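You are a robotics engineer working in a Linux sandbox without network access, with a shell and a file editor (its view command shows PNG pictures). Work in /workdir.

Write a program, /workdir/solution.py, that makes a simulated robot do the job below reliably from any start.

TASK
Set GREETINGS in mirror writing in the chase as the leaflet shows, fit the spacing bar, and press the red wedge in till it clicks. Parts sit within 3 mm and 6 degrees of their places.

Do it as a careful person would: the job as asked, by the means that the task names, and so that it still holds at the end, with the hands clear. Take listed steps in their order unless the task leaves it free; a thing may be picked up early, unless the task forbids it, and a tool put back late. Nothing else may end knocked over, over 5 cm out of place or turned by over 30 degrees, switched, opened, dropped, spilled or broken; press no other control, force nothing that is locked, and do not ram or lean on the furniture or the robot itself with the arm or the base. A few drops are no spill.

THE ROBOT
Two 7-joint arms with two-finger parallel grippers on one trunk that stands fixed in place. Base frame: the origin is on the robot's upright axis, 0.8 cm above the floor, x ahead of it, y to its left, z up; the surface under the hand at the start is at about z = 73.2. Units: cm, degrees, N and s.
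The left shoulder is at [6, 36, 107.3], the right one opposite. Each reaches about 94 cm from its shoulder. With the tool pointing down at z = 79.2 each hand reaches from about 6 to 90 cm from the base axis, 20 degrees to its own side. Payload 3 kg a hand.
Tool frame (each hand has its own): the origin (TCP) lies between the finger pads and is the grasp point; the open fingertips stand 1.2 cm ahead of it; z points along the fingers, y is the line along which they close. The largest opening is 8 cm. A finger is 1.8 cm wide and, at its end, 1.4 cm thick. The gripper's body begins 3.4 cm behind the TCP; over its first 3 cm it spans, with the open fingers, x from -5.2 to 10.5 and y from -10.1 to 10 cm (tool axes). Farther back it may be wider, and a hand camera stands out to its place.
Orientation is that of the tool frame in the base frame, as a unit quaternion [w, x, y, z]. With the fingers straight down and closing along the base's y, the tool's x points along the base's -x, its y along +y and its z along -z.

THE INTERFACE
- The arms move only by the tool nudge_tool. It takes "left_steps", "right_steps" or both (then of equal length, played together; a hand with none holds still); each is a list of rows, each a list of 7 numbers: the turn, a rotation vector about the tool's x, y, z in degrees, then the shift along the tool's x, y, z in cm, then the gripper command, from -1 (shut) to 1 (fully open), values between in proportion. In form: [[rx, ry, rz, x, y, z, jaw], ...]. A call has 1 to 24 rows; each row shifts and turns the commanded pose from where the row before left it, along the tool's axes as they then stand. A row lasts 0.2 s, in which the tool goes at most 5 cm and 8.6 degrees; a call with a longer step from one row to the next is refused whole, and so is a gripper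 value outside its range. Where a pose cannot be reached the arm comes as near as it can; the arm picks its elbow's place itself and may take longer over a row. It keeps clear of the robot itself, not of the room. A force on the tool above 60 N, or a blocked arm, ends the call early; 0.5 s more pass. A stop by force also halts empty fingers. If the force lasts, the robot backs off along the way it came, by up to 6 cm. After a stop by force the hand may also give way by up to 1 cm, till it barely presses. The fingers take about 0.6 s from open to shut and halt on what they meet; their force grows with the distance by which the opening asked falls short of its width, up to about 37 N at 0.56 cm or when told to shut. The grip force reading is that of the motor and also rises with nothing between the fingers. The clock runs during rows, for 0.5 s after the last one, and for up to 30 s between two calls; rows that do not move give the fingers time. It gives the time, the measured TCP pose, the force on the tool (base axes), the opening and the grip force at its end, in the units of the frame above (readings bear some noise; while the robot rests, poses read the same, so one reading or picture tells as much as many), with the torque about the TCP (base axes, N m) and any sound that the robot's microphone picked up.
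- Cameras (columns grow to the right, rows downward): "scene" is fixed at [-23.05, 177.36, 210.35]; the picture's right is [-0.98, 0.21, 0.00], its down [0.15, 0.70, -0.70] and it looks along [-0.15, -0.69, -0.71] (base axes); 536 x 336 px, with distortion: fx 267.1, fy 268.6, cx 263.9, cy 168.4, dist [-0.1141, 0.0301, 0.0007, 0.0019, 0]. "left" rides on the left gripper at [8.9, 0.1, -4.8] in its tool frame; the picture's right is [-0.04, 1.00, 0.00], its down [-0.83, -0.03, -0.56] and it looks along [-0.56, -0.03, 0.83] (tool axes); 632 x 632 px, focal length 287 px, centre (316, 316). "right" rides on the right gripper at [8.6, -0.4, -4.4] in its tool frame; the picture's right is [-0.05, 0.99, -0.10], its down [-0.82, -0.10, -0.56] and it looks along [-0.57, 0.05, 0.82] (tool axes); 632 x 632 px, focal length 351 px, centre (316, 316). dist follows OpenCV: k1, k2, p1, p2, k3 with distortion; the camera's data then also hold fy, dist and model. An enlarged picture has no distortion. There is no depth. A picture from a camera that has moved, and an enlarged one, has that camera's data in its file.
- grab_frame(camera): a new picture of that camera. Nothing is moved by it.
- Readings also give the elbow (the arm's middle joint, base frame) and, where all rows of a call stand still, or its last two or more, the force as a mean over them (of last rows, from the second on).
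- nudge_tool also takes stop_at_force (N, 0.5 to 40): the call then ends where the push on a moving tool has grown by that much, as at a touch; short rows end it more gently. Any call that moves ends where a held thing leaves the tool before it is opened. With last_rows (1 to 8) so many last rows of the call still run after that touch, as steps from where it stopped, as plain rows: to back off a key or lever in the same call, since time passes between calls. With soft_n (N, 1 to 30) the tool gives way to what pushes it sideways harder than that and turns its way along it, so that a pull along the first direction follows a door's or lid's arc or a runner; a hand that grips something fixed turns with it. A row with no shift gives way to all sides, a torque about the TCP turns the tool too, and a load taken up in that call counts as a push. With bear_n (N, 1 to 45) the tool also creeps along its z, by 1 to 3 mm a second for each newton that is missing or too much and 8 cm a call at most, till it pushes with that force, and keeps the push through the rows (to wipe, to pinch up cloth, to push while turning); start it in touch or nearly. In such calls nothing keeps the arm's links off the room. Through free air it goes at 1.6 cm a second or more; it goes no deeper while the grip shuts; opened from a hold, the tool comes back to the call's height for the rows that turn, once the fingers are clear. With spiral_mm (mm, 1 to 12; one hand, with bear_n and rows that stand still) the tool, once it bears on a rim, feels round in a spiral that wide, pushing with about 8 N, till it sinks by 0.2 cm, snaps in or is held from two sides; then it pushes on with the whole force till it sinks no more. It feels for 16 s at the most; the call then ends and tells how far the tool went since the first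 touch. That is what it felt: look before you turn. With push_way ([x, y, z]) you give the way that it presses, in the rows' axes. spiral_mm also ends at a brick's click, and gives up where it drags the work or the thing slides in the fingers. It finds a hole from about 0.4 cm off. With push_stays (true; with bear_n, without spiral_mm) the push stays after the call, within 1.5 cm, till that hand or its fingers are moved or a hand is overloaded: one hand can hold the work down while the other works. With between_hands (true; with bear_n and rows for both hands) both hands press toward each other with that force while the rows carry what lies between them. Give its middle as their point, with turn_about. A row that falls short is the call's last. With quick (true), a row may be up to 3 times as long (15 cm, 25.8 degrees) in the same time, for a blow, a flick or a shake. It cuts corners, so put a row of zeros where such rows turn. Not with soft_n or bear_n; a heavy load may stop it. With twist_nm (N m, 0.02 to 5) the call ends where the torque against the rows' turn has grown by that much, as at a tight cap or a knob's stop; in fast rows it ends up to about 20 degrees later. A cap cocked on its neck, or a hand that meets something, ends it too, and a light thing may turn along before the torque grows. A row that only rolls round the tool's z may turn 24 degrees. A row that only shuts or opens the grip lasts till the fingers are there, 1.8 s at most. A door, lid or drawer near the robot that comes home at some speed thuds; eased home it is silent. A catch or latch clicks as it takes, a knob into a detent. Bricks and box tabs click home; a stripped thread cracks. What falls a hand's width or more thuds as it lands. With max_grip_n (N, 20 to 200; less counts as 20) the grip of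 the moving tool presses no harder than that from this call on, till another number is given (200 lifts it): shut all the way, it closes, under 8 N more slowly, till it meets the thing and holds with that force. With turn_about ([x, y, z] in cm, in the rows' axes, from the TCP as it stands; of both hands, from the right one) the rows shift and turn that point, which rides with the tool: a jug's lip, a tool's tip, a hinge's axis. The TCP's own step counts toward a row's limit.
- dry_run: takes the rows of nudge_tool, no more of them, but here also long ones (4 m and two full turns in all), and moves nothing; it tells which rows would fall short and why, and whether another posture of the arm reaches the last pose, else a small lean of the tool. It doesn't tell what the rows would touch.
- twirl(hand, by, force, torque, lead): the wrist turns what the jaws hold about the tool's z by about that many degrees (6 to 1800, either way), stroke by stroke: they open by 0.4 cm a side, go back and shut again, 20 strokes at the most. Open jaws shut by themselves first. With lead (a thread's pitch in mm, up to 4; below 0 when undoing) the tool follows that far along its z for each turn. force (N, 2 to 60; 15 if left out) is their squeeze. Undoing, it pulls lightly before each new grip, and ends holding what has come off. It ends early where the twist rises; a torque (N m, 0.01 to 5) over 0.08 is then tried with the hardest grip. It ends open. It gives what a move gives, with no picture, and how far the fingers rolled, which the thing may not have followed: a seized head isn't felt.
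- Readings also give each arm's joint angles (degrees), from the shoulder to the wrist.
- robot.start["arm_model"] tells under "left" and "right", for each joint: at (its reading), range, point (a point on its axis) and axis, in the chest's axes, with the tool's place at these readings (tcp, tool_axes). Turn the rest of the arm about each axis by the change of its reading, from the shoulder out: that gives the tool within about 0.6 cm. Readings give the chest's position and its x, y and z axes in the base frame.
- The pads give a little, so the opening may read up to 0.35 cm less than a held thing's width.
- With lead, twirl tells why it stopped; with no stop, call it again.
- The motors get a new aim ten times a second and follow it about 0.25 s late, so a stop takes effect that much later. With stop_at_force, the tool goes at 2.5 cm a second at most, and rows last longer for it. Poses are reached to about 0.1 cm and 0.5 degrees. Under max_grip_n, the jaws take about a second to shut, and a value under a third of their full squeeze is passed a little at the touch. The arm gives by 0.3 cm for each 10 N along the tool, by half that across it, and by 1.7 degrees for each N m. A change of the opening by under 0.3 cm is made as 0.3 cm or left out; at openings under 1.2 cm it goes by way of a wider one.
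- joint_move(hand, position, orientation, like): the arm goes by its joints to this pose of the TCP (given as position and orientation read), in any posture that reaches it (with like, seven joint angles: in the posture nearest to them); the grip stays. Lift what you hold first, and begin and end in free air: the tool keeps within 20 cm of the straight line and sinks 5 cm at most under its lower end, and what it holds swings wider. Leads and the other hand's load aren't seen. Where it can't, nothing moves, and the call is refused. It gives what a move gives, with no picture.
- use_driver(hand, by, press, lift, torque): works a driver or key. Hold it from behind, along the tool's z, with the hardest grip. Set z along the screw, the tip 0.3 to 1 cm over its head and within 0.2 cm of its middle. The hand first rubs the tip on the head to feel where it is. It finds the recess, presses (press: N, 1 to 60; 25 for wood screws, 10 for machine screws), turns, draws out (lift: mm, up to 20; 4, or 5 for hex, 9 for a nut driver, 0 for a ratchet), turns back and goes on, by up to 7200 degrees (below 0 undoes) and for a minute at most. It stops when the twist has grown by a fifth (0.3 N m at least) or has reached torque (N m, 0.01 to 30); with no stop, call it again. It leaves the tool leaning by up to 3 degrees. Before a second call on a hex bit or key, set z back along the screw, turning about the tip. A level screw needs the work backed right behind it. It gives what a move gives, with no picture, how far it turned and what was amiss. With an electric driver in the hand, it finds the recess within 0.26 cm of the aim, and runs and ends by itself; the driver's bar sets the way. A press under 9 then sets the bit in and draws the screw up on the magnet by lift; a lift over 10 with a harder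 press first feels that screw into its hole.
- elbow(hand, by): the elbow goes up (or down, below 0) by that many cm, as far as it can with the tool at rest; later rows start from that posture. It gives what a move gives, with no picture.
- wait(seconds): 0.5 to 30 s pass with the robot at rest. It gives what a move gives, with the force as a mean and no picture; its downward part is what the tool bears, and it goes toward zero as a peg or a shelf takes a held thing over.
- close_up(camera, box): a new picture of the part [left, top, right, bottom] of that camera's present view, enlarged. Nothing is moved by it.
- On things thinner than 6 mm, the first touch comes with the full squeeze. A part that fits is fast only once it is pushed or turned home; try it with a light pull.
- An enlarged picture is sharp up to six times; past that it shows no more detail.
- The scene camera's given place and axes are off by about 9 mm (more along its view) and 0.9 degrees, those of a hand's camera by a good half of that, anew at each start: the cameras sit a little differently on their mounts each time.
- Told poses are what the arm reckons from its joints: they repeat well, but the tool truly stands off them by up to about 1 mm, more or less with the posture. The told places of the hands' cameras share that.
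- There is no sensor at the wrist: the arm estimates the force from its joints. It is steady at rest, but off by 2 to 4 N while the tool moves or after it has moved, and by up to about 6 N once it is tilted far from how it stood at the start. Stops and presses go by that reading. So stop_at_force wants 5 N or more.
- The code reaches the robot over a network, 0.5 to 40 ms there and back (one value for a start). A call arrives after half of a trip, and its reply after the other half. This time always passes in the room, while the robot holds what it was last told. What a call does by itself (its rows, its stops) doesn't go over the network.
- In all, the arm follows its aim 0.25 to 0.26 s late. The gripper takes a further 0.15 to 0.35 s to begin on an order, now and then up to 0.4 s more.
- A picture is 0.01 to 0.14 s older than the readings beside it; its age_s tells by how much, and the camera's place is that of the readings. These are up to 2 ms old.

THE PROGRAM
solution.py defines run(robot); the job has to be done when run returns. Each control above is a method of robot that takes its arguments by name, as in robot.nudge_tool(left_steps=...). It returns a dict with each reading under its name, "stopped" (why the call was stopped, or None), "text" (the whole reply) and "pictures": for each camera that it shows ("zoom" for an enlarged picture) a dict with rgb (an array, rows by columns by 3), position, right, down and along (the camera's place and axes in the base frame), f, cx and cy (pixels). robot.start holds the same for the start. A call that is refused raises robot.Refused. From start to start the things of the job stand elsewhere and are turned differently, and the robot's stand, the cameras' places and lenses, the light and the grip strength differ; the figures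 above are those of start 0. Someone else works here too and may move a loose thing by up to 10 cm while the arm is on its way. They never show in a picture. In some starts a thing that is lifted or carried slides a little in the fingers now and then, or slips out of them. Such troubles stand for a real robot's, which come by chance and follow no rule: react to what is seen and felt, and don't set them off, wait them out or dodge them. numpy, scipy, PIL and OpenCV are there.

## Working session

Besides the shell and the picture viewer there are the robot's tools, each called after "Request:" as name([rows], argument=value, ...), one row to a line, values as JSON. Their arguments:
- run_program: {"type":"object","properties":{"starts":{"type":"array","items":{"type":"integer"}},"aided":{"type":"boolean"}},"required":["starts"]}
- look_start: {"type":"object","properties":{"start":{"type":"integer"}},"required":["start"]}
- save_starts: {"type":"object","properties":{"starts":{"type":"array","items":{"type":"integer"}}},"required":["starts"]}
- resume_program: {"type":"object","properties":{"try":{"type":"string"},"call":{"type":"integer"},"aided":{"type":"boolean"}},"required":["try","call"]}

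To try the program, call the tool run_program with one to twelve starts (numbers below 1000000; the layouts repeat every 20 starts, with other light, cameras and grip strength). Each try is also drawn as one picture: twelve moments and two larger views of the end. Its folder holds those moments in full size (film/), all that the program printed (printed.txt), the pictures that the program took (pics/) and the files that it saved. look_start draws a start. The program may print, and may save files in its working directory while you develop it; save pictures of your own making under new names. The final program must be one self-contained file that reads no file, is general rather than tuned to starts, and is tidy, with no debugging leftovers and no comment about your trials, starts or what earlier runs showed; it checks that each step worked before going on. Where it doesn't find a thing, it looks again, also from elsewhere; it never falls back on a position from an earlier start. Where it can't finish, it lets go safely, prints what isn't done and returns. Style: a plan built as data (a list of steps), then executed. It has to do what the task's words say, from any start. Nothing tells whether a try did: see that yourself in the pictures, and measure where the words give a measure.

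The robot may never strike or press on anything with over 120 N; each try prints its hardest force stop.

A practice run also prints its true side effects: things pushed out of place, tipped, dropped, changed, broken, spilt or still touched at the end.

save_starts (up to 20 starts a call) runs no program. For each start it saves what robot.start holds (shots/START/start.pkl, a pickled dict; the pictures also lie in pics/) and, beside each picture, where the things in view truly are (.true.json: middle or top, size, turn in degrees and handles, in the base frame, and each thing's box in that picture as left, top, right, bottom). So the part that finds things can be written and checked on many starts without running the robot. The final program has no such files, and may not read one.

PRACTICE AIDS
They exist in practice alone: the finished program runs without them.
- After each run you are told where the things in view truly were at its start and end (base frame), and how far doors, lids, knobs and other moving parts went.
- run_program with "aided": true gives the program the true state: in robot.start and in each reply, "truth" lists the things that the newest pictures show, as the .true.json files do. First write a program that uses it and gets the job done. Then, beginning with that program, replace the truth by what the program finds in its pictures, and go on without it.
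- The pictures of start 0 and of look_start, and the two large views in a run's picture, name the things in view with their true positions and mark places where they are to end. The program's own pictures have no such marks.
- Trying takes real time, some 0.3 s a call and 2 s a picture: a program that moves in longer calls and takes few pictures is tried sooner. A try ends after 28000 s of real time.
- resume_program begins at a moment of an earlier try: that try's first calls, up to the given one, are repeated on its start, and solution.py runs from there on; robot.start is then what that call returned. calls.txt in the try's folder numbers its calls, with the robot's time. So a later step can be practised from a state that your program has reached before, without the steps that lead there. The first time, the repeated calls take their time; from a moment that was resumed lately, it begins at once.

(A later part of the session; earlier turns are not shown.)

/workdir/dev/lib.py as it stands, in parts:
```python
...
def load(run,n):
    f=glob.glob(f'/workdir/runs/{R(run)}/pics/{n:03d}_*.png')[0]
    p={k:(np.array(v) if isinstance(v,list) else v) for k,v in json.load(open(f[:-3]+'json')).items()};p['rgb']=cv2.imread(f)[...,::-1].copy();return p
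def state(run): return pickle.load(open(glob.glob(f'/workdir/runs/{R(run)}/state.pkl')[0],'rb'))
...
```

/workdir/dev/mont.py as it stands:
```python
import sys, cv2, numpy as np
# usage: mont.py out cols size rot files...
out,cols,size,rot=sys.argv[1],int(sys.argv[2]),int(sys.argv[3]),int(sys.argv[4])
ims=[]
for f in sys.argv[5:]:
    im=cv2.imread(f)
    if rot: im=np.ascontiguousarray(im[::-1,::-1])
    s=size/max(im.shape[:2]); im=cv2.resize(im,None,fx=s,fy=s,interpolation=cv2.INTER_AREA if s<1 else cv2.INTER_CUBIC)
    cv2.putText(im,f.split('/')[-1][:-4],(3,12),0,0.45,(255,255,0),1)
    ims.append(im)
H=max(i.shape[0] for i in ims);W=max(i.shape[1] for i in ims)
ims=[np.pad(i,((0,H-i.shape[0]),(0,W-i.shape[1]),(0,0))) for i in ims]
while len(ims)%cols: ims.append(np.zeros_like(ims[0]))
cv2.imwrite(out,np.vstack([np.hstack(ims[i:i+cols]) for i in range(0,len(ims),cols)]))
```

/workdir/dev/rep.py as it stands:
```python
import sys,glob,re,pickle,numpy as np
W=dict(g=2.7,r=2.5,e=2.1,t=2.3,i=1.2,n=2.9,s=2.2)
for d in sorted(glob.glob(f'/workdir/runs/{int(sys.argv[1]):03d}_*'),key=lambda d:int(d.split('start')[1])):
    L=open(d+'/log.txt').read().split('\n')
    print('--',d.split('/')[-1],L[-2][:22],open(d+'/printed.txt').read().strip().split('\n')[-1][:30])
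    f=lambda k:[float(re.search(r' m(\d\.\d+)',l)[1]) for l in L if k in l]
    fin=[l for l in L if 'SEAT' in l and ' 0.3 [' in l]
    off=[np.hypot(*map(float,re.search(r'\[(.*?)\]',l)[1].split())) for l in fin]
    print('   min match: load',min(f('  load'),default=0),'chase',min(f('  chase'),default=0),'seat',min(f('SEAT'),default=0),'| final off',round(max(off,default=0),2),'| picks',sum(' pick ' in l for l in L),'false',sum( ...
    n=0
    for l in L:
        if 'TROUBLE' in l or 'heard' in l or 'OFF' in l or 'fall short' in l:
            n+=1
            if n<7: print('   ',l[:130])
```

Request:
run_program(starts=[42,44,45,46,47,48,49,50,52,53,54,55], aided=true)

```text
start 42: the program ran to its end; ended at 514 s after 364 calls; force stops 0; side effects: none; picture: runs/017_start42/film.png
truly, at the start (base frame, cm): type chase middle [66.9, -17.9, 74.5], turned -112.0 degrees; letter g block middle [64.0, 5.0, 75.1], turned 148.0 degrees; letter r block middle [81.5, 11.2, 75.1], turned 87.0 degrees; letter e block middle [76.1, 15.0, 75.1], turned -159.0 degrees; letter e block middle [71.0, 21.2, 75.1], turned -60.0 degrees; letter t block middle [70.8, 4.2, 75.1], turned -54.0 degrees; letter i block middle [78.9, -1.1, 75.1], turned -119.0 degrees; letter n block middle [79.8, 19.4, 75.1], turned 142.0 degrees; letter g block middle [69.6, 10.5, 75.1], turned -19.0 degrees; letter s block middle [75.6, 7.2, 75.1], turned 15.0 degrees; spacing bar middle [64.6, -49.0, 75.0], turned 154.0 degrees; red wedge middle [65.1, -44.7, 75.0], turned 170.0 degrees; furniture tray middle [65.7, -47.2, 74.0], turned -116.0 degrees; letter o block middle [70.6, 16.0, 75.2], turned -114.0 degrees; type leaflet middle [96.9, -26.3, 86.9], turned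 -102.0 degrees; type tray middle [75.6, 10.5, 74.0], turned -114.0 degrees
truly, at the end (base frame, cm): type chase middle [66.9, -17.9, 74.5], turned -112.0 degrees; letter g block middle [62.4, -26.3, 75.5], turned -112.0 degrees; letter r block middle [63.4, -24.0, 75.5], turned -112.0 degrees; letter e block middle [64.2, -22.0, 75.5], turned -112.0 degrees; letter e block middle [65.0, -20.1, 75.5], turned -112.0 degrees; letter t block middle [65.8, -18.2, 75.5], turned -112.0 degrees; letter i block middle [66.4, -16.6, 75.5], turned -112.0 degrees; letter n block middle [67.1, -14.8, 75.5], turned -112.0 degrees; letter g block middle [68.2, -12.2, 75.5], turned -112.0 degrees; letter s block middle [69.1, -10.1, 75.5], turned -113.0 degrees; spacing bar middle [68.4, -18.5, 75.3], turned 68.0 degrees; red wedge middle [69.8, -8.3, 75.4], turned -113.0 degrees; furniture tray middle [65.7, -47.2, 74.0], turned -116.0 degrees; red t-shirt middle [56.8, -79.7, 77.5], its own corners (two of the hem, then the upper outer ends) [[56.3, -76.1, 74.1], [54.4, -78.1, 74.1], [56.7, -87.4, 74.1], [52.8, -68.5, 74.1]], the middle of its top edge [61.1, -75.4, 74.1], 20% lying open; shirt basket middle [56.4, -79.6, 75.9], turned -104.0 degrees; letter o block middle [70.6, 16.0, 75.2], turned -114.0 degrees
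Done: the type is set, the bar is in and the wedge has clicked.

start 44: the program ran to its end; ended at 341 s after 227 calls; force stops 0; side effects: none; picture: runs/017_start44/film.png
truly, at the start (base frame, cm): type chase middle [78.0, -19.3, 74.7], turned -82.0 degrees; letter g block middle [62.2, 25.4, 75.4], turned -43.0 degrees; letter r block middle [70.0, 14.6, 75.4], turned 152.0 degrees; letter e block middle [58.3, 21.0, 75.4], turned -106.0 degrees; letter e block middle [63.1, 12.4, 75.4], turned 31.0 degrees; letter t block middle [66.7, 21.2, 75.4], turned -112.0 degrees; letter i block middle [79.3, 12.8, 75.4], turned 164.0 degrees; letter n block middle [73.4, 24.4, 75.4], turned -20.0 degrees; letter g block middle [65.3, 6.4, 75.4], turned -76.0 degrees; letter s block middle [70.6, 7.2, 75.4], turned -96.0 degrees; spacing bar middle [76.6, -45.5, 75.2], turned -171.0 degrees; red wedge middle [71.6, -38.7, 75.2], turned 85.0 degrees; letter o block middle [59.9, 15.5, 75.4], turned -61.0 degrees; letter l block middle [69.8, 28.1, 75.4], turned -63.0 degrees; type tray middle [67.8, 16.4, 74.2], turned -61.0 degrees; letter a block middle [75.8, 17.2, 75.3], turned 122.0 degrees
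truly, at the end (base frame, cm): type chase middle [78.0, -19.3, 74.7], turned -82.0 degrees; letter g block middle [62.2, 25.4, 75.4], turned -43.0 degrees; letter r block middle [78.1, -26.8, 75.8], turned -82.0 degrees; letter e block middle [77.8, -24.5, 75.8], turned -82.0 degrees; letter e block middle [77.4, -21.1, 75.8], turned -82.0 degrees; letter t block middle [66.7, 21.2, 75.4], turned -112.0 degrees; letter i block middle [79.3, 12.8, 75.4], turned 164.0 degrees; letter n block middle [73.4, 24.4, 75.4], turned -20.0 degrees; letter g block middle [78.5, -29.4, 75.8], turned -82.0 degrees; letter s block middle [70.6, 7.2, 75.4], turned -96.0 degrees; spacing bar middle [76.6, -45.5, 75.2], turned -171.0 degrees; red wedge middle [71.6, -38.7, 75.2], turned 85.0 degrees; letter l block middle [69.8, 28.1, 75.4], turned -63.0 degrees; letter o block middle [59.9, 15.5, 75.4], turned -61.0 degrees; furniture tray middle [76.6, -43.4, 74.2], turned -89.0 degrees; type tray middle [67.8, 16.4, 74.2], turned -61.0 degrees
While trying to set letter 4, E: the E slipped out of the fingers.
While trying to set letter 4, E: neither hand can get a grip on the E.
While trying to set letter 4, E: neither hand can get a grip on the E.
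While trying to set letter 4, E: neither hand can get a grip on the E.
While trying to set letter 4, E: neither hand can get a grip on the E.
While trying to set letter 4, E: neither hand can get a grip on the E.
While trying to set letter 4, E: neither hand can get a grip on the E.
While trying to set letter 4, E: neither hand can get a grip on the E.
Not done: set letter 4, E; set letter 5, T; set letter 6, I; set letter 7, N; set letter 8, G; set letter 9, S; fit the spacing bar; put the red wedge in its gap; press the wedge in till it clicks; put back any spare letter that was moved; check that every part sits in its place; take the hands clear.

start 45: the program ran to its end; ended at 592 s after 407 calls; force stops 0; side effects: none; picture: runs/017_start45/film.png
truly, at the start (base frame, cm): type chase middle [72.1, -14.6, 75.2], turned -80.0 degrees; letter g block middle [69.3, 13.5, 75.9], turned -150.0 degrees; letter r block middle [75.7, 14.1, 75.9], turned -56.0 degrees; letter e block middle [74.0, 25.0, 75.9], turned 140.0 degrees; letter e block middle [67.5, 24.5, 75.9], turned -151.0 degrees; letter t block middle [75.7, 19.5, 75.9], turned 116.0 degrees; letter i block middle [82.1, 8.5, 75.9], turned 90.0 degrees; letter n block middle [68.3, 6.6, 75.9], turned 36.0 degrees; letter g block middle [82.0, 18.7, 75.9], turned 42.0 degrees; letter s block middle [73.4, 9.0, 75.9], turned 62.0 degrees; spacing bar middle [78.1, -44.7, 75.7], turned 175.0 degrees; red wedge middle [76.8, -39.8, 75.7], turned -123.0 degrees; letter o block middle [68.7, 18.6, 75.9], turned -90.0 degrees; type tray middle [75.4, 15.9, 74.8], turned -90.0 degrees; furniture tray middle [78.2, -43.6, 74.7], turned -92.0 degrees; letter l block middle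 [82.0, 24.3, 75.9], turned -92.0 degrees
truly, at the end (base frame, cm): type chase middle [72.2, -14.6, 75.2], turned -80.0 degrees; letter g block middle [72.9, -24.1, 76.3], turned -80.0 degrees; letter r block middle [72.5, -21.7, 76.3], turned -80.0 degrees; letter e block middle [71.8, -17.5, 76.3], turned -80.0 degrees; letter e block middle [72.1, -19.5, 76.3], turned -80.0 degrees; letter t block middle [71.4, -15.5, 76.3], turned -80.0 degrees; letter i block middle [71.1, -13.8, 76.3], turned 100.0 degrees; letter n block middle [70.8, -11.9, 76.3], turned -80.0 degrees; letter g block middle [70.3, -9.2, 76.3], turned -80.0 degrees; letter s block middle [69.9, -6.8, 76.3], turned -81.0 degrees; spacing bar middle [73.8, -14.3, 76.1], turned 100.0 degrees; red wedge middle [69.6, -4.9, 76.2], turned -80.0 degrees; furniture tray middle [78.2, -43.6, 74.7], turned -92.0 degrees; letter o block middle [68.7, 18.6, 75.9], turned -90.0 degrees
Done: the type is set, the bar is in and the wedge has clicked.

start 46: the program ran to its end; ended at 639 s after 438 calls; force stops 0; side effects: none; picture: runs/017_start46/film.png
truly, at the start (base frame, cm): type chase middle [69.6, -16.6, 74.1], turned -99.0 degrees; letter g block middle [71.7, 10.1, 74.8], turned -2.0 degrees; letter r block middle [77.4, 2.8, 74.8], turned 87.0 degrees; letter e block middle [72.6, 20.6, 74.8], turned -10.0 degrees; letter e block middle [79.1, 9.5, 74.8], turned 34.0 degrees; letter t block middle [76.7, 14.9, 74.8], turned 58.0 degrees; letter i block middle [83.1, 5.5, 74.8], turned -132.0 degrees; letter n block middle [77.2, 21.1, 74.8], turned 100.0 degrees; letter g block middle [83.4, 16.1, 74.8], turned -43.0 degrees; letter s block middle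 [72.4, 3.3, 74.8], turned -87.0 degrees; spacing bar middle [70.9, -45.0, 74.6], turned 162.0 degrees; red wedge middle [67.7, -36.8, 74.7], turned 101.0 degrees; letter o block middle [71.4, 14.9, 74.9], turned -89.0 degrees; type tray middle [78.1, 12.3, 73.6], turned -89.0 degrees; letter l block middle [84.6, 20.4, 74.7], turned -91.0 degrees; letter a block middle [84.7, 9.7, 74.7], turned 94.0 degrees
truly, at the end (base frame, cm): type chase middle [69.6, -16.6, 74.1], turned -99.0 degrees; letter g block middle [67.0, -26.3, 75.2], turned -99.0 degrees; letter r block middle [67.4, -23.7, 75.2], turned -99.0 degrees; letter e block middle [67.8, -21.4, 75.2], turned -99.0 degrees; letter e block middle [68.1, -19.3, 75.2], turned -99.0 degrees; letter t block middle [68.5, -17.1, 75.2], turned -99.0 degrees; letter i block middle [68.8, -15.4, 75.2], turned -99.0 degrees; letter n block middle [69.1, -13.4, 75.2], turned -99.0 degrees; letter g block middle [69.6, -10.6, 75.2], turned -99.0 degrees; letter s block middle [70.0, -8.1, 75.2], turned -99.0 degrees; spacing bar middle [71.2, -16.8, 75.0], turned 81.0 degrees; red wedge middle [70.4, -6.0, 75.1], turned 80.0 degrees; furniture tray middle [70.9, -42.0, 73.6], turned -104.0 degrees
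Done: the type is set, the bar is in and the wedge has clicked.

start 47: the program ran to its end; ended at 500 s after 357 calls; force stops 0; side effects: none; picture: runs/017_start47/film.png
truly, at the start (base frame, cm): type chase middle [68.9, -19.8, 75.0], turned -104.0 degrees; letter g block middle [66.4, 20.2, 75.7], turned 68.0 degrees; letter r block middle [60.7, 6.3, 75.7], turned 145.0 degrees; letter e block middle [66.0, 11.7, 75.7], turned 128.0 degrees; letter e block middle [68.3, 8.5, 75.7], turned -43.0 degrees; letter t block middle [68.6, 3.2, 75.7], turned 39.0 degrees; letter i block middle [73.0, 4.2, 75.7], turned 114.0 degrees; letter n block middle [71.3, 14.9, 75.7], turned 32.0 degrees; letter g block middle [61.9, 1.2, 75.7], turned -77.0 degrees; letter s block middle [58.7, 18.2, 75.7], turned 23.0 degrees; spacing bar middle [67.1, -49.7, 75.5], turned 171.0 degrees; red wedge middle [63.2, -45.6, 75.6], turned 51.0 degrees; letter o block middle [60.4, 13.7, 75.7], turned -89.0 degrees; type tray middle [67.0, 11.0, 74.6], turned -89.0 degrees; letter l block middle [73.5, 19.4, 75.8], turned -91.0 degrees; letter a block middle [73.6, 8.4, 75.8], turned 94.0 degrees
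truly, at the end (base frame, cm): type chase middle [68.9, -19.8, 75.0], turned -104.0 degrees; letter g block middle [69.4, -14.4, 76.0], turned -104.0 degrees; letter r block middle [66.4, -26.2, 76.0], turned -104.0 degrees; letter e block middle [67.4, -22.3, 76.0], turned -104.0 degrees; letter e block middle [66.9, -24.1, 76.0], turned -104.0 degrees; letter t block middle [67.9, -20.3, 76.0], turned -104.0 degrees; letter i block middle [68.3, -18.7, 76.0], turned 76.0 degrees; letter n block middle [68.8, -16.9, 76.0], turned -104.0 degrees; letter g block middle [65.8, -28.5, 76.0], turned -104.0 degrees; letter s block middle [69.9, -12.2, 76.0], turned -104.0 degrees; spacing bar middle [70.4, -20.2, 75.9], turned -104.0 degrees; red wedge middle [70.4, -10.3, 75.9], turned 76.0 degrees; furniture tray middle [66.5, -47.7, 74.6], turned -111.0 degrees; letter o block middle [60.4, 13.7, 75.7], turned -89.0 degrees; letter l block middle [73.5, 19.4, 75.8], turned -91.0 degrees
Done: the type is set, the bar is in and the wedge has clicked.

start 48: the program ran to its end; ended at 452 s after 319 calls; force stops 0; side effects: none; picture: runs/017_start48/film.png
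truly, at the start (base frame, cm): type chase middle [75.1, 2.4, 73.9], turned -100.0 degrees; letter g block middle [61.8, 42.1, 74.6], turned 142.0 degrees; letter r block middle [64.9, 35.4, 74.6], turned -168.0 degrees; letter e block middle [65.5, 29.4, 74.6], turned 47.0 degrees; letter e block middle [56.1, 38.0, 74.6], turned 139.0 degrees; letter t block middle [59.7, 27.6, 74.6], turned -165.0 degrees; letter i block middle [74.1, 27.5, 74.6], turned -166.0 degrees; letter n block middle [68.2, 39.9, 74.6], turned 154.0 degrees; letter g block middle [64.4, 21.4, 74.6], turned -93.0 degrees; letter s block middle [69.2, 25.6, 74.6], turned -133.0 degrees; spacing bar middle [81.7, -30.0, 74.4], turned -168.0 degrees; red wedge middle [75.8, -24.4, 74.5], turned -180.0 degrees; letter o block middle [58.0, 32.4, 74.6], turned -62.0 degrees; type tray middle [65.5, 33.0, 73.5], turned -62.0 degrees; letter l block middle [67.2, 44.2, 74.6], turned -64.0 degrees; letter a block middle [73.0, 33.6, 74.6], turned 121.0 degrees
truly, at the end (base frame, cm): type chase middle [75.1, 2.4, 73.9], turned -100.0 degrees; letter g block middle [75.2, 8.0, 74.9], turned -100.0 degrees; letter r block middle [73.0, -4.3, 74.9], turned -100.0 degrees; letter e block middle [73.4, -2.2, 74.9], turned -100.0 degrees; letter e block middle [73.7, -0.2, 74.9], turned -100.0 degrees; letter t block middle [74.1, 1.8, 74.9], turned -100.0 degrees; letter i block middle [74.4, 3.5, 74.9], turned 80.0 degrees; letter n block middle [74.7, 5.4, 74.9], turned -100.0 degrees; letter g block middle [72.5, -6.7, 74.9], turned -100.0 degrees; letter s block middle [75.6, 10.3, 74.9], turned -100.0 degrees; spacing bar middle [76.7, 2.1, 74.8], turned -100.0 degrees; red wedge middle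 [75.9, 12.3, 74.8], turned -99.0 degrees; letter o block middle [58.0, 32.4, 74.6], turned -62.0 degrees; letter l block middle [67.2, 44.2, 74.6], turned -64.0 degrees; type tray middle [65.5, 33.0, 73.5], turned -62.0 degrees; letter a block middle [73.0, 33.6, 74.6], turned 121.0 degrees
Done: the type is set, the bar is in and the wedge has clicked.

start 49: the program ran to its end; ended at 640 s after 437 calls; force stops 0; side effects: none; picture: runs/017_start49/film.png
truly, at the start (base frame, cm): type chase middle [76.2, -18.0, 75.0], turned -73.0 degrees; letter g block middle [82.0, 15.9, 75.7], turned -32.0 degrees; letter r block middle [69.0, 9.9, 75.7], turned -4.0 degrees; letter e block middle [74.0, 13.8, 75.7], turned 19.0 degrees; letter e block middle [68.2, 19.8, 75.7], turned 84.0 degrees; letter t block middle [76.2, 3.7, 75.7], turned 122.0 degrees; letter i block middle [82.8, 6.0, 75.7], turned -61.0 degrees; letter n block middle [68.8, 2.8, 75.7], turned -35.0 degrees; letter g block middle [74.2, 21.4, 75.7], turned -28.0 degrees; letter s block middle [74.1, 7.9, 75.7], turned 77.0 degrees; spacing bar middle [81.8, -47.0, 75.5], turned -153.0 degrees; red wedge middle [76.2, -44.2, 75.6], turned 127.0 degrees; letter o block middle [68.5, 14.8, 75.7], turned -84.0 degrees; type tray middle [75.2, 12.6, 74.5], turned -84.0 degrees; letter l block middle [80.6, 22.1, 75.7], turned -86.0 degrees; letter a block middle [81.9, 10.3, 75.6], turned 99.0 degrees
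truly, at the end (base frame, cm): type chase middle [76.2, -18.0, 75.0], turned -73.0 degrees; letter g block middle [73.6, -12.6, 76.1], turned -73.0 degrees; letter r block middle [77.4, -25.5, 76.1], turned -73.0 degrees; letter e block middle [76.7, -23.2, 76.1], turned -73.0 degrees; letter e block middle [76.1, -21.2, 76.1], turned -73.0 degrees; letter t block middle [75.5, -19.0, 76.1], turned -73.0 degrees; letter i block middle [75.0, -17.3, 76.1], turned -73.0 degrees; letter n block middle [74.4, -15.3, 76.1], turned -73.0 degrees; letter g block middle [78.1, -28.0, 76.1], turned -73.0 degrees; letter s block middle [72.8, -10.1, 76.1], turned -74.0 degrees; spacing bar middle [77.8, -17.5, 76.0], turned -73.0 degrees; red wedge middle [72.2, -8.1, 76.0], turned 107.0 degrees; furniture tray middle [80.4, -44.4, 74.5], turned -63.0 degrees; letter o block middle [68.5, 14.8, 75.7], turned -84.0 degrees
Done: the type is set, the bar is in and the wedge has clicked.

start 50: the program ran to its end; ended at 464 s after 328 calls; force stops 0; side effects: none; picture: runs/017_start50/film.png
truly, at the start (base frame, cm): type chase middle [66.3, -18.1, 75.6], turned -69.0 degrees; letter g block middle [67.1, 20.7, 76.3], turned -113.0 degrees; letter r block middle [66.9, 5.1, 76.3], turned -158.0 degrees; letter e block middle [71.6, 6.5, 76.3], turned 112.0 degrees; letter e block middle [60.2, 18.1, 76.3], turned -145.0 degrees; letter t block middle [69.9, 10.7, 76.3], turned -19.0 degrees; letter i block middle [79.3, 9.3, 76.3], turned 88.0 degrees; letter n block middle [72.4, 19.7, 76.3], turned 174.0 degrees; letter g block middle [63.5, 9.7, 76.3], turned 86.0 degrees; letter s block middle [67.2, 14.8, 76.3], turned -121.0 degrees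; spacing bar middle [74.6, -44.1, 76.1], turned -166.0 degrees; red wedge middle [72.4, -38.9, 76.1], turned -47.0 degrees; furniture tray middle [75.1, -42.6, 75.1], turned -90.0 degrees; letter o block middle [61.7, 13.8, 76.3], turned -65.0 degrees; letter l block middle [71.2, 24.3, 76.3], turned -67.0 degrees; type tray middle [68.8, 14.0, 75.1], turned -65.0 degrees
truly, at the end (base frame, cm): type chase middle [66.3, -18.1, 75.6], turned -69.0 degrees; letter g block middle [63.4, -13.0, 76.6], turned -69.0 degrees; letter r block middle [68.1, -25.1, 76.6], turned -69.0 degrees; letter e block middle [67.3, -23.0, 76.6], turned -69.0 degrees; letter e block middle [66.5, -21.1, 76.6], turned -69.0 degrees; letter t block middle [65.7, -19.0, 76.6], turned -69.0 degrees; letter i block middle [65.1, -17.4, 76.6], turned 112.0 degrees; letter n block middle [64.4, -15.5, 76.6], turned -69.0 degrees; letter g block middle [68.9, -27.5, 76.6], turned -69.0 degrees; letter s block middle [62.5, -10.7, 76.6], turned -69.0 degrees; spacing bar middle [67.9, -17.5, 76.5], turned 111.0 degrees; red wedge middle [61.8, -8.9, 76.5], turned -70.0 degrees; furniture tray middle [75.1, -42.6, 75.1], turned -90.0 degrees
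Done: the type is set, the bar is in and the wedge has clicked.

start 52: the program ran to its end; ended at 425 s after 305 calls; force stops 0; side effects: none; picture: runs/017_start52/film.png
truly, at the start (base frame, cm): type chase middle [56.1, -14.7, 74.1], turned -136.0 degrees; letter g block middle [57.3, 27.2, 74.7], turned -69.0 degrees; letter r block middle [54.1, 8.3, 74.7], turned -99.0 degrees; letter e block middle [59.6, 22.9, 74.7], turned -39.0 degrees; letter e block middle [61.2, 17.4, 74.7], turned -3.0 degrees; letter t block middle [60.4, 10.8, 74.7], turned 111.0 degrees; letter i block middle [68.1, 12.1, 74.7], turned 130.0 degrees; letter n block middle [67.8, 23.4, 74.7], turned -141.0 degrees; letter g block middle [53.9, 12.5, 74.7], turned -84.0 degrees; letter s block middle [50.9, 27.3, 74.7], turned 10.0 degrees; spacing bar middle [59.9, -40.0, 74.6], turned -179.0 degrees; red wedge middle [57.9, -36.2, 74.6], turned 131.0 degrees; letter l block middle [65.3, 29.6, 74.7], turned -77.0 degrees; letter o block middle [52.8, 20.0, 74.9], turned -75.0 degrees; type tray middle [60.6, 18.9, 73.7], turned -75.0 degrees; letter a block middle [68.4, 17.9, 74.8], turned 108.0 degrees
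truly, at the end (base frame, cm): type chase middle [56.1, -14.7, 74.1], turned -136.0 degrees; letter g block middle [59.4, -10.2, 75.1], turned -136.0 degrees; letter r block middle [50.6, -18.8, 75.1], turned -136.0 degrees; letter e block middle [52.1, -17.3, 75.1], turned -136.0 degrees; letter e block middle [53.5, -15.9, 75.1], turned -136.0 degrees; letter t block middle [55.0, -14.5, 75.1], turned -136.0 degrees; letter i block middle [56.1, -13.4, 75.1], turned 44.0 degrees; letter n block middle [57.5, -12.0, 75.1], turned -136.0 degrees; letter g block middle [48.8, -20.5, 75.1], turned -136.0 degrees; letter s block middle [61.0, -8.6, 75.1], turned -136.0 degrees; spacing bar middle [57.2, -15.8, 75.0], turned -136.0 degrees; red wedge middle [62.5, -7.3, 75.0], turned -136.0 degrees; furniture tray middle [60.5, -37.8, 73.7], turned -77.0 degrees; letter l block middle [65.3, 29.6, 74.7], turned -77.0 degrees; type tray middle [60.6, 18.9, 73.7], turned -75.0 degrees; red t-shirt middle [58.0, -74.9, 77.2], its own corners (two of the hem, then the upper outer ends) [[56.7, -71.5, 73.8], [55.2, -73.8, 73.8], [59.4, -82.5, 73.8], [51.7, -64.7, 73.8]], the middle of its top edge [61.3, -69.9, 73.8], 20% lying open
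Done: the type is set, the bar is in and the wedge has clicked.

start 53: the program ran to its end; ended at 527 s after 365 calls; force stops 0; side effects: none; picture: runs/017_start53/film.png
truly, at the start (base frame, cm): type chase middle [71.6, -19.3, 74.5], turned -80.0 degrees; letter g block middle [74.6, 21.0, 75.2], turned -78.0 degrees; letter r block middle [58.8, 15.6, 75.2], turned -73.0 degrees; letter e block middle [66.5, 13.7, 75.2], turned -135.0 degrees; letter e block middle [64.2, 19.2, 75.2], turned -170.0 degrees; letter t block middle [59.6, 25.7, 75.2], turned 79.0 degrees; letter i block middle [73.4, 9.9, 75.2], turned 5.0 degrees; letter n block middle [58.7, 7.4, 75.2], turned 175.0 degrees; letter g block middle [64.8, 24.7, 75.2], turned -32.0 degrees; letter s block middle [67.9, 7.6, 75.2], turned -109.0 degrees; spacing bar middle [70.6, -43.7, 75.0], turned -2.0 degrees; red wedge middle [67.0, -39.9, 75.0], turned 88.0 degrees; letter o block middle [59.2, 19.8, 75.2], turned -84.0 degrees; letter l block middle [73.1, 27.1, 75.2], turned -86.0 degrees; type tray middle [66.8, 17.7, 74.1], turned -84.0 degrees; letter a block middle [74.3, 15.6, 75.3], turned 99.0 degrees
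truly, at the end (base frame, cm): type chase middle [71.6, -19.3, 74.5], turned -80.0 degrees; letter g block middle [72.4, -28.8, 75.5], turned -80.0 degrees; letter r block middle [71.9, -26.3, 75.5], turned -80.0 degrees; letter e block middle [71.5, -24.2, 75.5], turned -80.0 degrees; letter e block middle [71.2, -22.2, 75.5], turned -80.0 degrees; letter t block middle [70.8, -20.1, 75.5], turned -80.0 degrees; letter i block middle [70.5, -18.5, 75.5], turned -80.0 degrees; letter n block middle [70.2, -16.5, 75.5], turned -80.0 degrees; letter g block middle [69.7, -13.9, 75.5], turned -80.0 degrees; letter s block middle [69.3, -11.6, 75.5], turned -80.0 degrees; spacing bar middle [73.1, -19.0, 75.4], turned 100.0 degrees; red wedge middle [68.9, -9.6, 75.4], turned 100.0 degrees; furniture tray middle [70.0, -42.8, 74.0], turned -100.0 degrees; letter o block middle [59.2, 19.8, 75.2], turned -84.0 degrees; letter l block middle [73.1, 27.1, 75.2], turned -86.0 degrees; type tray middle [66.8, 17.7, 74.1], turned -84.0 degrees
Done: the type is set, the bar is in and the wedge has clicked.

start 54: the program ran to its end; ended at 460 s after 333 calls; force stops 0; side effects: none; picture: runs/017_start54/film.png
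truly, at the start (base frame, cm): type chase middle [66.3, -5.9, 74.2], turned -90.0 degrees; letter g block middle [73.1, 33.0, 74.9], turned 81.0 degrees; letter r block middle [74.0, 20.1, 74.9], turned -161.0 degrees; letter e block middle [71.8, 26.4, 74.9], turned 45.0 degrees; letter e block middle [67.4, 13.9, 74.9], turned -16.0 degrees; letter t block middle [65.5, 29.9, 74.9], turned -177.0 degrees; letter i block middle [81.6, 13.4, 74.9], turned -75.0 degrees; letter n block middle [81.6, 26.8, 74.9], turned 47.0 degrees; letter g block middle [67.0, 19.7, 74.9], turned -57.0 degrees; letter s block middle [72.6, 13.8, 74.9], turned -94.0 degrees; spacing bar middle [70.2, -35.2, 74.7], turned 176.0 degrees; red wedge middle [68.7, -29.9, 74.8], turned 165.0 degrees; furniture tray middle [70.1, -33.2, 73.7], turned -94.0 degrees; letter o block middle [65.6, 25.3, 74.9], turned -87.0 degrees; type tray middle [73.1, 22.8, 73.8], turned -87.0 degrees; type leaflet middle [97.4, -8.3, 86.6], turned -92.0 degrees
truly, at the end (base frame, cm): type chase middle [66.3, -5.9, 74.2], turned -90.0 degrees; letter g block middle [65.4, -0.1, 75.3], turned -90.0 degrees; letter r block middle [65.4, -13.0, 75.3], turned -90.0 degrees; letter e block middle [65.4, -8.7, 75.3], turned -90.0 degrees; letter e block middle [65.4, -10.8, 75.3], turned -90.0 degrees; letter t block middle [65.4, -6.6, 75.3], turned -90.0 degrees; letter i block middle [65.4, -4.9, 75.3], turned -90.0 degrees; letter n block middle [65.4, -2.9, 75.3], turned -90.0 degrees; letter g block middle [65.5, -15.6, 75.3], turned -90.0 degrees; letter s block middle [65.3, 2.3, 75.3], turned -90.0 degrees; spacing bar middle [68.0, -5.8, 75.1], turned 90.0 degrees; red wedge middle [65.4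, 4.3, 75.2], turned 90.0 degrees; letter o block middle [65.6, 25.3, 74.9], turned -87.0 degrees; furniture tray middle [70.1, -33.2, 73.7], turned -94.0 degrees; red t-shirt middle [70.1, -69.4, 77.2], its own corners (two of the hem, then the upper outer ends) [[68.8, -66.0, 73.9], [67.3, -68.3, 73.9], [71.6, -76.9, 73.8], [63.7, -59.2, 73.8]], the middle of its top edge [73.3, -64.3, 73.9], 20% lying open; shirt basket middle [69.6, -69.3, 75.8], turned -92.0 degrees
Done: the type is set, the bar is in and the wedge has clicked.

start 55: the program ran to its end; ended at 671 s after 465 calls; force stops 0; side effects: none; picture: runs/017_start55/film.png
truly, at the start (base frame, cm): type chase middle [80.2, -28.1, 75.4], turned -85.0 degrees; letter g block middle [85.3, 12.5, 76.0], turned -122.0 degrees; letter r block middle [69.2, -0.6, 76.0], turned -85.0 degrees; letter e block middle [71.9, 18.4, 76.0], turned 80.0 degrees; letter e block middle [74.7, 8.0, 76.0], turned -129.0 degrees; letter t block middle [75.0, 0.3, 76.0], turned -13.0 degrees; letter i block middle [83.6, -1.1, 76.0], turned 163.0 degrees; letter n block middle [68.8, 7.8, 76.0], turned 177.0 degrees; letter g block middle [76.5, 18.3, 76.0], turned 155.0 degrees; letter s block middle [78.3, 13.5, 76.0], turned 153.0 degrees; spacing bar middle [73.7, -53.3, 75.9], turned -166.0 degrees; red wedge middle [73.3, -48.4, 75.9], turned 8.0 degrees; letter o block middle [70.0, 12.7, 76.0], turned -94.0 degrees; type tray middle [76.9, 9.4, 74.9], turned -94.0 degrees
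truly, at the end (base frame, cm): type chase middle [80.2, -28.1, 75.4], turned -85.0 degrees; letter g block middle [78.8, -22.8, 76.4], turned -85.0 degrees; letter r block middle [80.0, -34.9, 76.4], turned -85.0 degrees; letter e block middle [79.6, -30.9, 76.4], turned -85.0 degrees; letter e block middle [79.8, -32.8, 76.4], turned -85.0 degrees; letter t block middle [79.4, -28.8, 76.4], turned -85.0 degrees; letter i block middle [79.2, -27.2, 76.4], turned 95.0 degrees; letter n block middle [79.0, -25.3, 76.4], turned -85.0 degrees; letter g block middle [80.2, -37.3, 76.4], turned -85.0 degrees; letter s block middle [78.6, -20.4, 76.4], turned -85.0 degrees; spacing bar middle [81.8, -27.9, 76.2], turned -85.0 degrees; red wedge middle [78.4, -18.5, 76.3], turned 95.0 degrees; furniture tray middle [74.9, -51.9, 74.9], turned -90.0 degrees
While trying to set letter 2, R: the R slipped out of the fingers.
While trying to set letter 9, S: the left hand fell short of its pose.
Done: the type is set, the bar is in and the wedge has clicked.
```

```bash
cd /workdir; python3 dev/rep.py 17; grep -n -B8 -A14 "slipped" runs/017_start44/log.txt | cut -c1-150; grep -B6 -A3 "TROUBLE" runs/017_start55/log.txt | cut -c1-170
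```

```text
-- 017_start42 514s #364 cpu 65.69888 Done: the type is set, the bar
   min match: load 0.87 chase 0.86 seat 0.83 | final off 0.06 | picks 15 false 1
-- 017_start44 341s #227 cpu 58.62235 Not done: set letter 4, E; set
   min match: load 0.87 chase 0.91 seat 0.72 | final off 0 | picks 7 false 0
    290s #179 TROUBLE the E slipped out of the fingers
    302s #189 TROUBLE neither hand can get a grip on the E
    309s #195 TROUBLE neither hand can get a grip on the E
    314s #201 TROUBLE neither hand can get a grip on the E
    320s #207 TROUBLE neither hand can get a grip on the E
    325s #213 TROUBLE neither hand can get a grip on the E
-- 017_start45 592s #407 cpu 68.05122 Done: the type is set, the bar
   min match: load 0.86 chase 0.93 seat 0.8 | final off 0.09 | picks 17 false 1
    577s #399   text: heard: snap [-0.5, -1.2, 1.2] [-10.4, -4.7, 40.6]
-- 017_start46 639s #438 cpu 72.61518 Done: the type is set, the bar
   min match: load 0.85 chase 0.9 seat 0.77 | final off 0.14 | picks 18 false 0
    627s #432   text: heard: snap [-0.2, 1.2, 0.2] [-1.6, -1.2, 4.7]
-- 017_start47 500s #357 cpu 62.48357 Done: the type is set, the bar
   min match: load 0.86 chase 0.89 seat 0.8 | final off 0.12 | picks 14 false 0
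    488s #351   text: heard: snap [-0.2, 0.1, 0.8] [-0.5, -1.0, 9.1]
-- 017_start48 452s #319 cpu 60.97604 Done: the type is set, the bar
   min match: load 0.89 chase 0.91 seat 0.8 | final off 0.1 | picks 12 false 0
    439s #313   text: heard: snap [-7.9, 4.1, 15.7] [1.5, -0.3, -0.1]
-- 017_start49 640s #437 cpu 75.11552 Done: the type is set, the bar
   min match: load 0.85 chase 0.94 seat 0.77 | final off 0.1 | picks 18 false 0
    628s #431   text: heard: snap [0.4, 0.5, -0.9] [-0.9, 0.2, 7.7]
-- 017_start50 464s #328 cpu 58.96124 Done: the type is set, the bar
   min match: load 0.84 chase 0.95 seat 0.74 | final off 0.07 | picks 12 false 0
    451s #322   text: heard: snap [1.3, -1.2, -3.3] [-10.6, -2.1, 28.2]
-- 017_start52 425s #305 cpu 64.48454 Done: the type is set, the bar
   min match: load 0.87 chase 0.93 seat 0.82 | final off 0.1 | picks 12 false 1
    414s #299   text: heard: snap [1.1, 0.2, -0.7] [-4.2, -0.6, 8.0]
-- 017_start53 527s #365 cpu 68.58076 Done: the type is set, the bar
   min match: load 0.84 chase 0.89 seat 0.76 | final off 0.11 | picks 15 false 0
-- 017_start54 460s #333 cpu 57.17416 Done: the type is set, the bar
   min match: load 0.84 chase 0.9 seat 0.82 | final off 0.09 | picks 13 false 0
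-- 017_start55 671s #465 cpu 72.52183 Done: the type is set, the bar
   min match: load 0.88 chase 0.95 seat 0.72 | final off 0.1 | picks 20 false 1
    190s #113 TROUBLE the R slipped out of the fingers
    542s #367 TROUBLE the left hand fell short of its pose
    656s #457   text: heard: snap [-1.0, 0.8, 0.1] [-14.8, -2.2, 31.4]
40-241s #149  SEAT E 0.45 [0.02 0.01] 0.1 m0.95 v0.72 c0.60 
41-241s #149 == set letter 4, E
42-251s #155   scan 7 EO E truth err [-0.02 -0.01 -0.2 ] 0.1 tilt 0
43-258s #161  pick E left via [60. -6.] q-90 tilt-0 cost 3.7 True [63.08 12.39 76.38] w 2.0
44-261s #163   load m0.87 [-0.18 -0.01  0.03] 0.8 truth err [-0.02 -0.11 -0.25] 0.1 tilt 0
45-280s #172   scan 7 E E truth err [ 0.08 -0.01 -0.01] 0.2 tilt 0
46-286s #178  pick E right final q180 tilt-0 cost 0.5 True [60.18 -5.91 76.07] w 3.32
47-290s #179   STOPPED stopped in row 15 (right hand): the held thing left the tool; the comm [0.2, -0.4, 0.1] [-2.0, 0.1, -0.9]
48:290s #179 TROUBLE the E slipped out of the fingers
49-300s #186   chase m0.99 v1.00 [ 78.07 -19.26  75.52] -82.37 0.00
50-300s #187  SEAT G 0.45 [ 0.02 -0.01] -0.1 m0.88 v0.63 c0.50 
51-300s #187  SEAT R 0.45 [ 0.03 -0.01] -0.1 m0.85 v1.00 c0.41 
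52-300s #187  SEAT E 0.45 [ 0.03 -0.01] 0.1 m0.77 v1.00 c0.41 
53-300s #187 == set letter 4, E
54-302s #189   scan 13 E E truth err [ 0.08  0.09 -0.45] -0.1 tilt 0
55-302s #189 TROUBLE neither hand can get a grip on the E
56-309s #194   chase m0.99 v1.00 [ 78.06 -19.3   75.51] -82.39 0.00
57-309s #195  SEAT G 0.45 [ 0.01 -0.01] -0.3 m0.89 v0.67 c0.50 
58-309s #195  SEAT R 0.45 [ 0.02 -0.01] -0.0 m0.86 v0.69 c0.42 
59-309s #195  SEAT E 0.45 [ 0.03 -0.02] 0.0 m0.72 v1.00 c0.41 
60-309s #195 == set letter 4, E
61-309s #195 TROUBLE neither hand can get a grip on the E
62-314s #200   chase m0.99 v1.00 [ 78.06 -19.29  75.55] -82.37 0.00
166s #97  pick R right via [ 60. -10.] q90 tilt-0 cost 3.1 True [70.94  1.81 77.06] w 2.22
169s #99   load m0.88 [-0.12 -0.05 -0.03] 0.4 truth err [-0.03 -0.03 -0.07] -0.3 tilt 0
174s #102   STOPPED stopped in row 6 (right hand): the force on the tool changed by as muc [-1.1, -0.6, -0.6] [1.3, 0.5, -0.1]
182s #107   scan 7 R R truth err [-0.01 -0.02 -0.04] 0.1 tilt 0
188s #112  pick R right final q180 tilt-0 cost 0.0 True [ 59.79 -10.02  76.65] w 3.06
190s #113   STOPPED stopped in row 7 (right hand): the held thing left the tool; the comma [0.0, -0.4, -0.2] [1.2, 0.9, -0.3]
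190s #113 TROUBLE the R slipped out of the fingers
200s #120   chase m0.98 v1.00 [ 80.12 -28.05  76.13] -84.65 0.00
200s #121  SEAT G 0.45 [-0.04 -0.03] 0.5 m0.84 v1.00 c0.48 
200s #121 == set letter 2, R
--
523s #354  SEAT G 0.45 [0.1 0. ] -0.1 m0.92 v0.72 c0.54 
523s #354 == set letter 9, S
531s #358   scan 7 SL S truth err [0.08 0.04 0.06] 0.3 tilt 0
538s #364  pick S left via [ 60. -10.] q90 tilt-0 cost 3.7 True [78.38 13.54 77.14] w 1.94
541s #365   text: left hand out of reach, approached as far as the arm can: row 10 (row 10: joint 1, 2 at its end (1 is at the shoulder); short by 2
542s #367   text: left hand out of reach, approached as far as the arm can: row 1 (row 1: joint 1, 2 at its end (1 is at the shoulder); short by 2.9
542s #367 TROUBLE the left hand fell short of its pose
546s #370   load m0.88 [-0.09  0.04 -0.06] 0.5 truth err [ 0.03 -0.03  0.03] 1.8 tilt 0
551s #373   STOPPED stopped in row 5 (left hand): the force on the tool changed by as much [-1.0, 0.9, 1.9] [0.4, 1.0, -0.6]
563s #380   chase m0.99 v1.00 [ 80.13 -28.02  76.14] -84.64 0.00
```

```bash
cd /workdir && grep -H -B1 "left the tool" runs/*/log.txt runs/*/printed.txt 2>/dev/null | cut -c1-200 | head -30; sed -n '178,183p' runs/017_start44/calls.txt | cut -c1-300; python3 - <<'E'
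import pickle
s=pickle.load(open('/workdir/runs/017_start44/state.pkl','rb'))
for k in ('letter e block','type tray','furniture tray','red wedge','spacing bar'): print(s['T'][k][-1])
E
```

```text
runs/012_start0/log.txt-466s #343   scan 13 wb bar truth err [-0.02  0.11 -0.04] 179.4 tilt 0
runs/012_start0/log.txt:476s #350   STOPPED stopped in row 2 (right hand): the held thing left the tool; the comma [0.1, 2.1, -0.3] [0.6, -0.6, -0.2]
runs/012_start0/log.txt:476s #350 TROUBLE the right hand was stopped: stopped in row 2 (right hand): the held thing left the tool; the commanded pose is now the measured one
--
runs/016_start21/log.txt-282s #177  pick E right final q180 tilt-0 cost 0.1 True [60.08 -4.09 75.52] w 3.06
runs/016_start21/log.txt:284s #178   STOPPED stopped in row 4 (right hand): the held thing left the tool; the comma [-1.4, -0.5, 0.3] [-2.4, -0.6, 0.7]
--
runs/017_start44/log.txt-286s #178  pick E right final q180 tilt-0 cost 0.5 True [60.18 -5.91 76.07] w 3.32
runs/017_start44/log.txt:290s #179   STOPPED stopped in row 15 (right hand): the held thing left the tool; the comm [0.2, -0.4, 0.1] [-2.0, 0.1, -0.9]
--
runs/017_start55/log.txt-188s #112  pick R right final q180 tilt-0 cost 0.0 True [ 59.79 -10.02  76.65] w 3.06
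runs/017_start55/log.txt:190s #113   STOPPED stopped in row 7 (right hand): the held thing left the tool; the comma [0.0, -0.4, -0.2] [1.2, 0.9, -0.3]
--
runs/012_start0/printed.txt:While trying to fit the spacing bar: the right hand was stopped: stopped in row 2 (right hand): the held thing left the tool; the commanded pose is now the measured one.
178 286.4 s nudge_tool
179 289.7 s nudge_tool
180 291.4 s nudge_tool
181 293.0 s nudge_tool
182 293.9 s nudge_tool
183 298.2 s nudge_tool
{'name': 'letter e block', 'centre': [77.4, -21.1, 75.8], 'size': [2.1, 3.4, 2.4], 'yaw': -82.0, 'tilt': 0, 'foot_top_z': [74.6, 76.9]}
{'name': 'type tray', 'centre': [67.8, 16.4, 74.2], 'size': [26.7, 23.5, 0.9], 'yaw': -61.0, 'tilt': 0, 'foot_top_z': [73.8, 74.6]}
{'name': 'furniture tray', 'centre': [76.6, -43.4, 74.2], 'size': [13.2, 25.1, 0.8], 'yaw': -89.0, 'tilt': 0, 'foot_top_z': [73.8, 74.6]}
{'name': 'red wedge', 'centre': [71.6, -38.7, 75.2], 'size': [1.6, 3.2, 2.1], 'yaw': 85.0, 'tilt': 0, 'foot_top_z': [74.2, 76.3]}
{'name': 'spacing bar', 'centre': [76.6, -45.5, 75.2], 'size': [22.7, 1.8, 2.0], 'yaw': -171.0, 'tilt': 0, 'foot_top_z': [74.2, 76.2]}
```

```bash
cd /workdir && ls runs/017_start44/pics/*.png | sed -n '8,24p' | xargs -n1 basename | tr '\n' ' '; python3 dev/mont.py out/a.png 2 632 1 $(ls runs/017_start44/pics/*.png | sed -n '8p;9p;18p;20p')
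```

```text
015_zoom.png 017_zoom.png 020_zoom.png 022_zoom.png 025_zoom.png 029_right.png 032_right.png 034_zoom.png 037_right.png 039_zoom.png 042_right.png 046_zoom.png 050_zoom.png 051_right.png 054_right.png 056_right.png 063_zoom.png 
```

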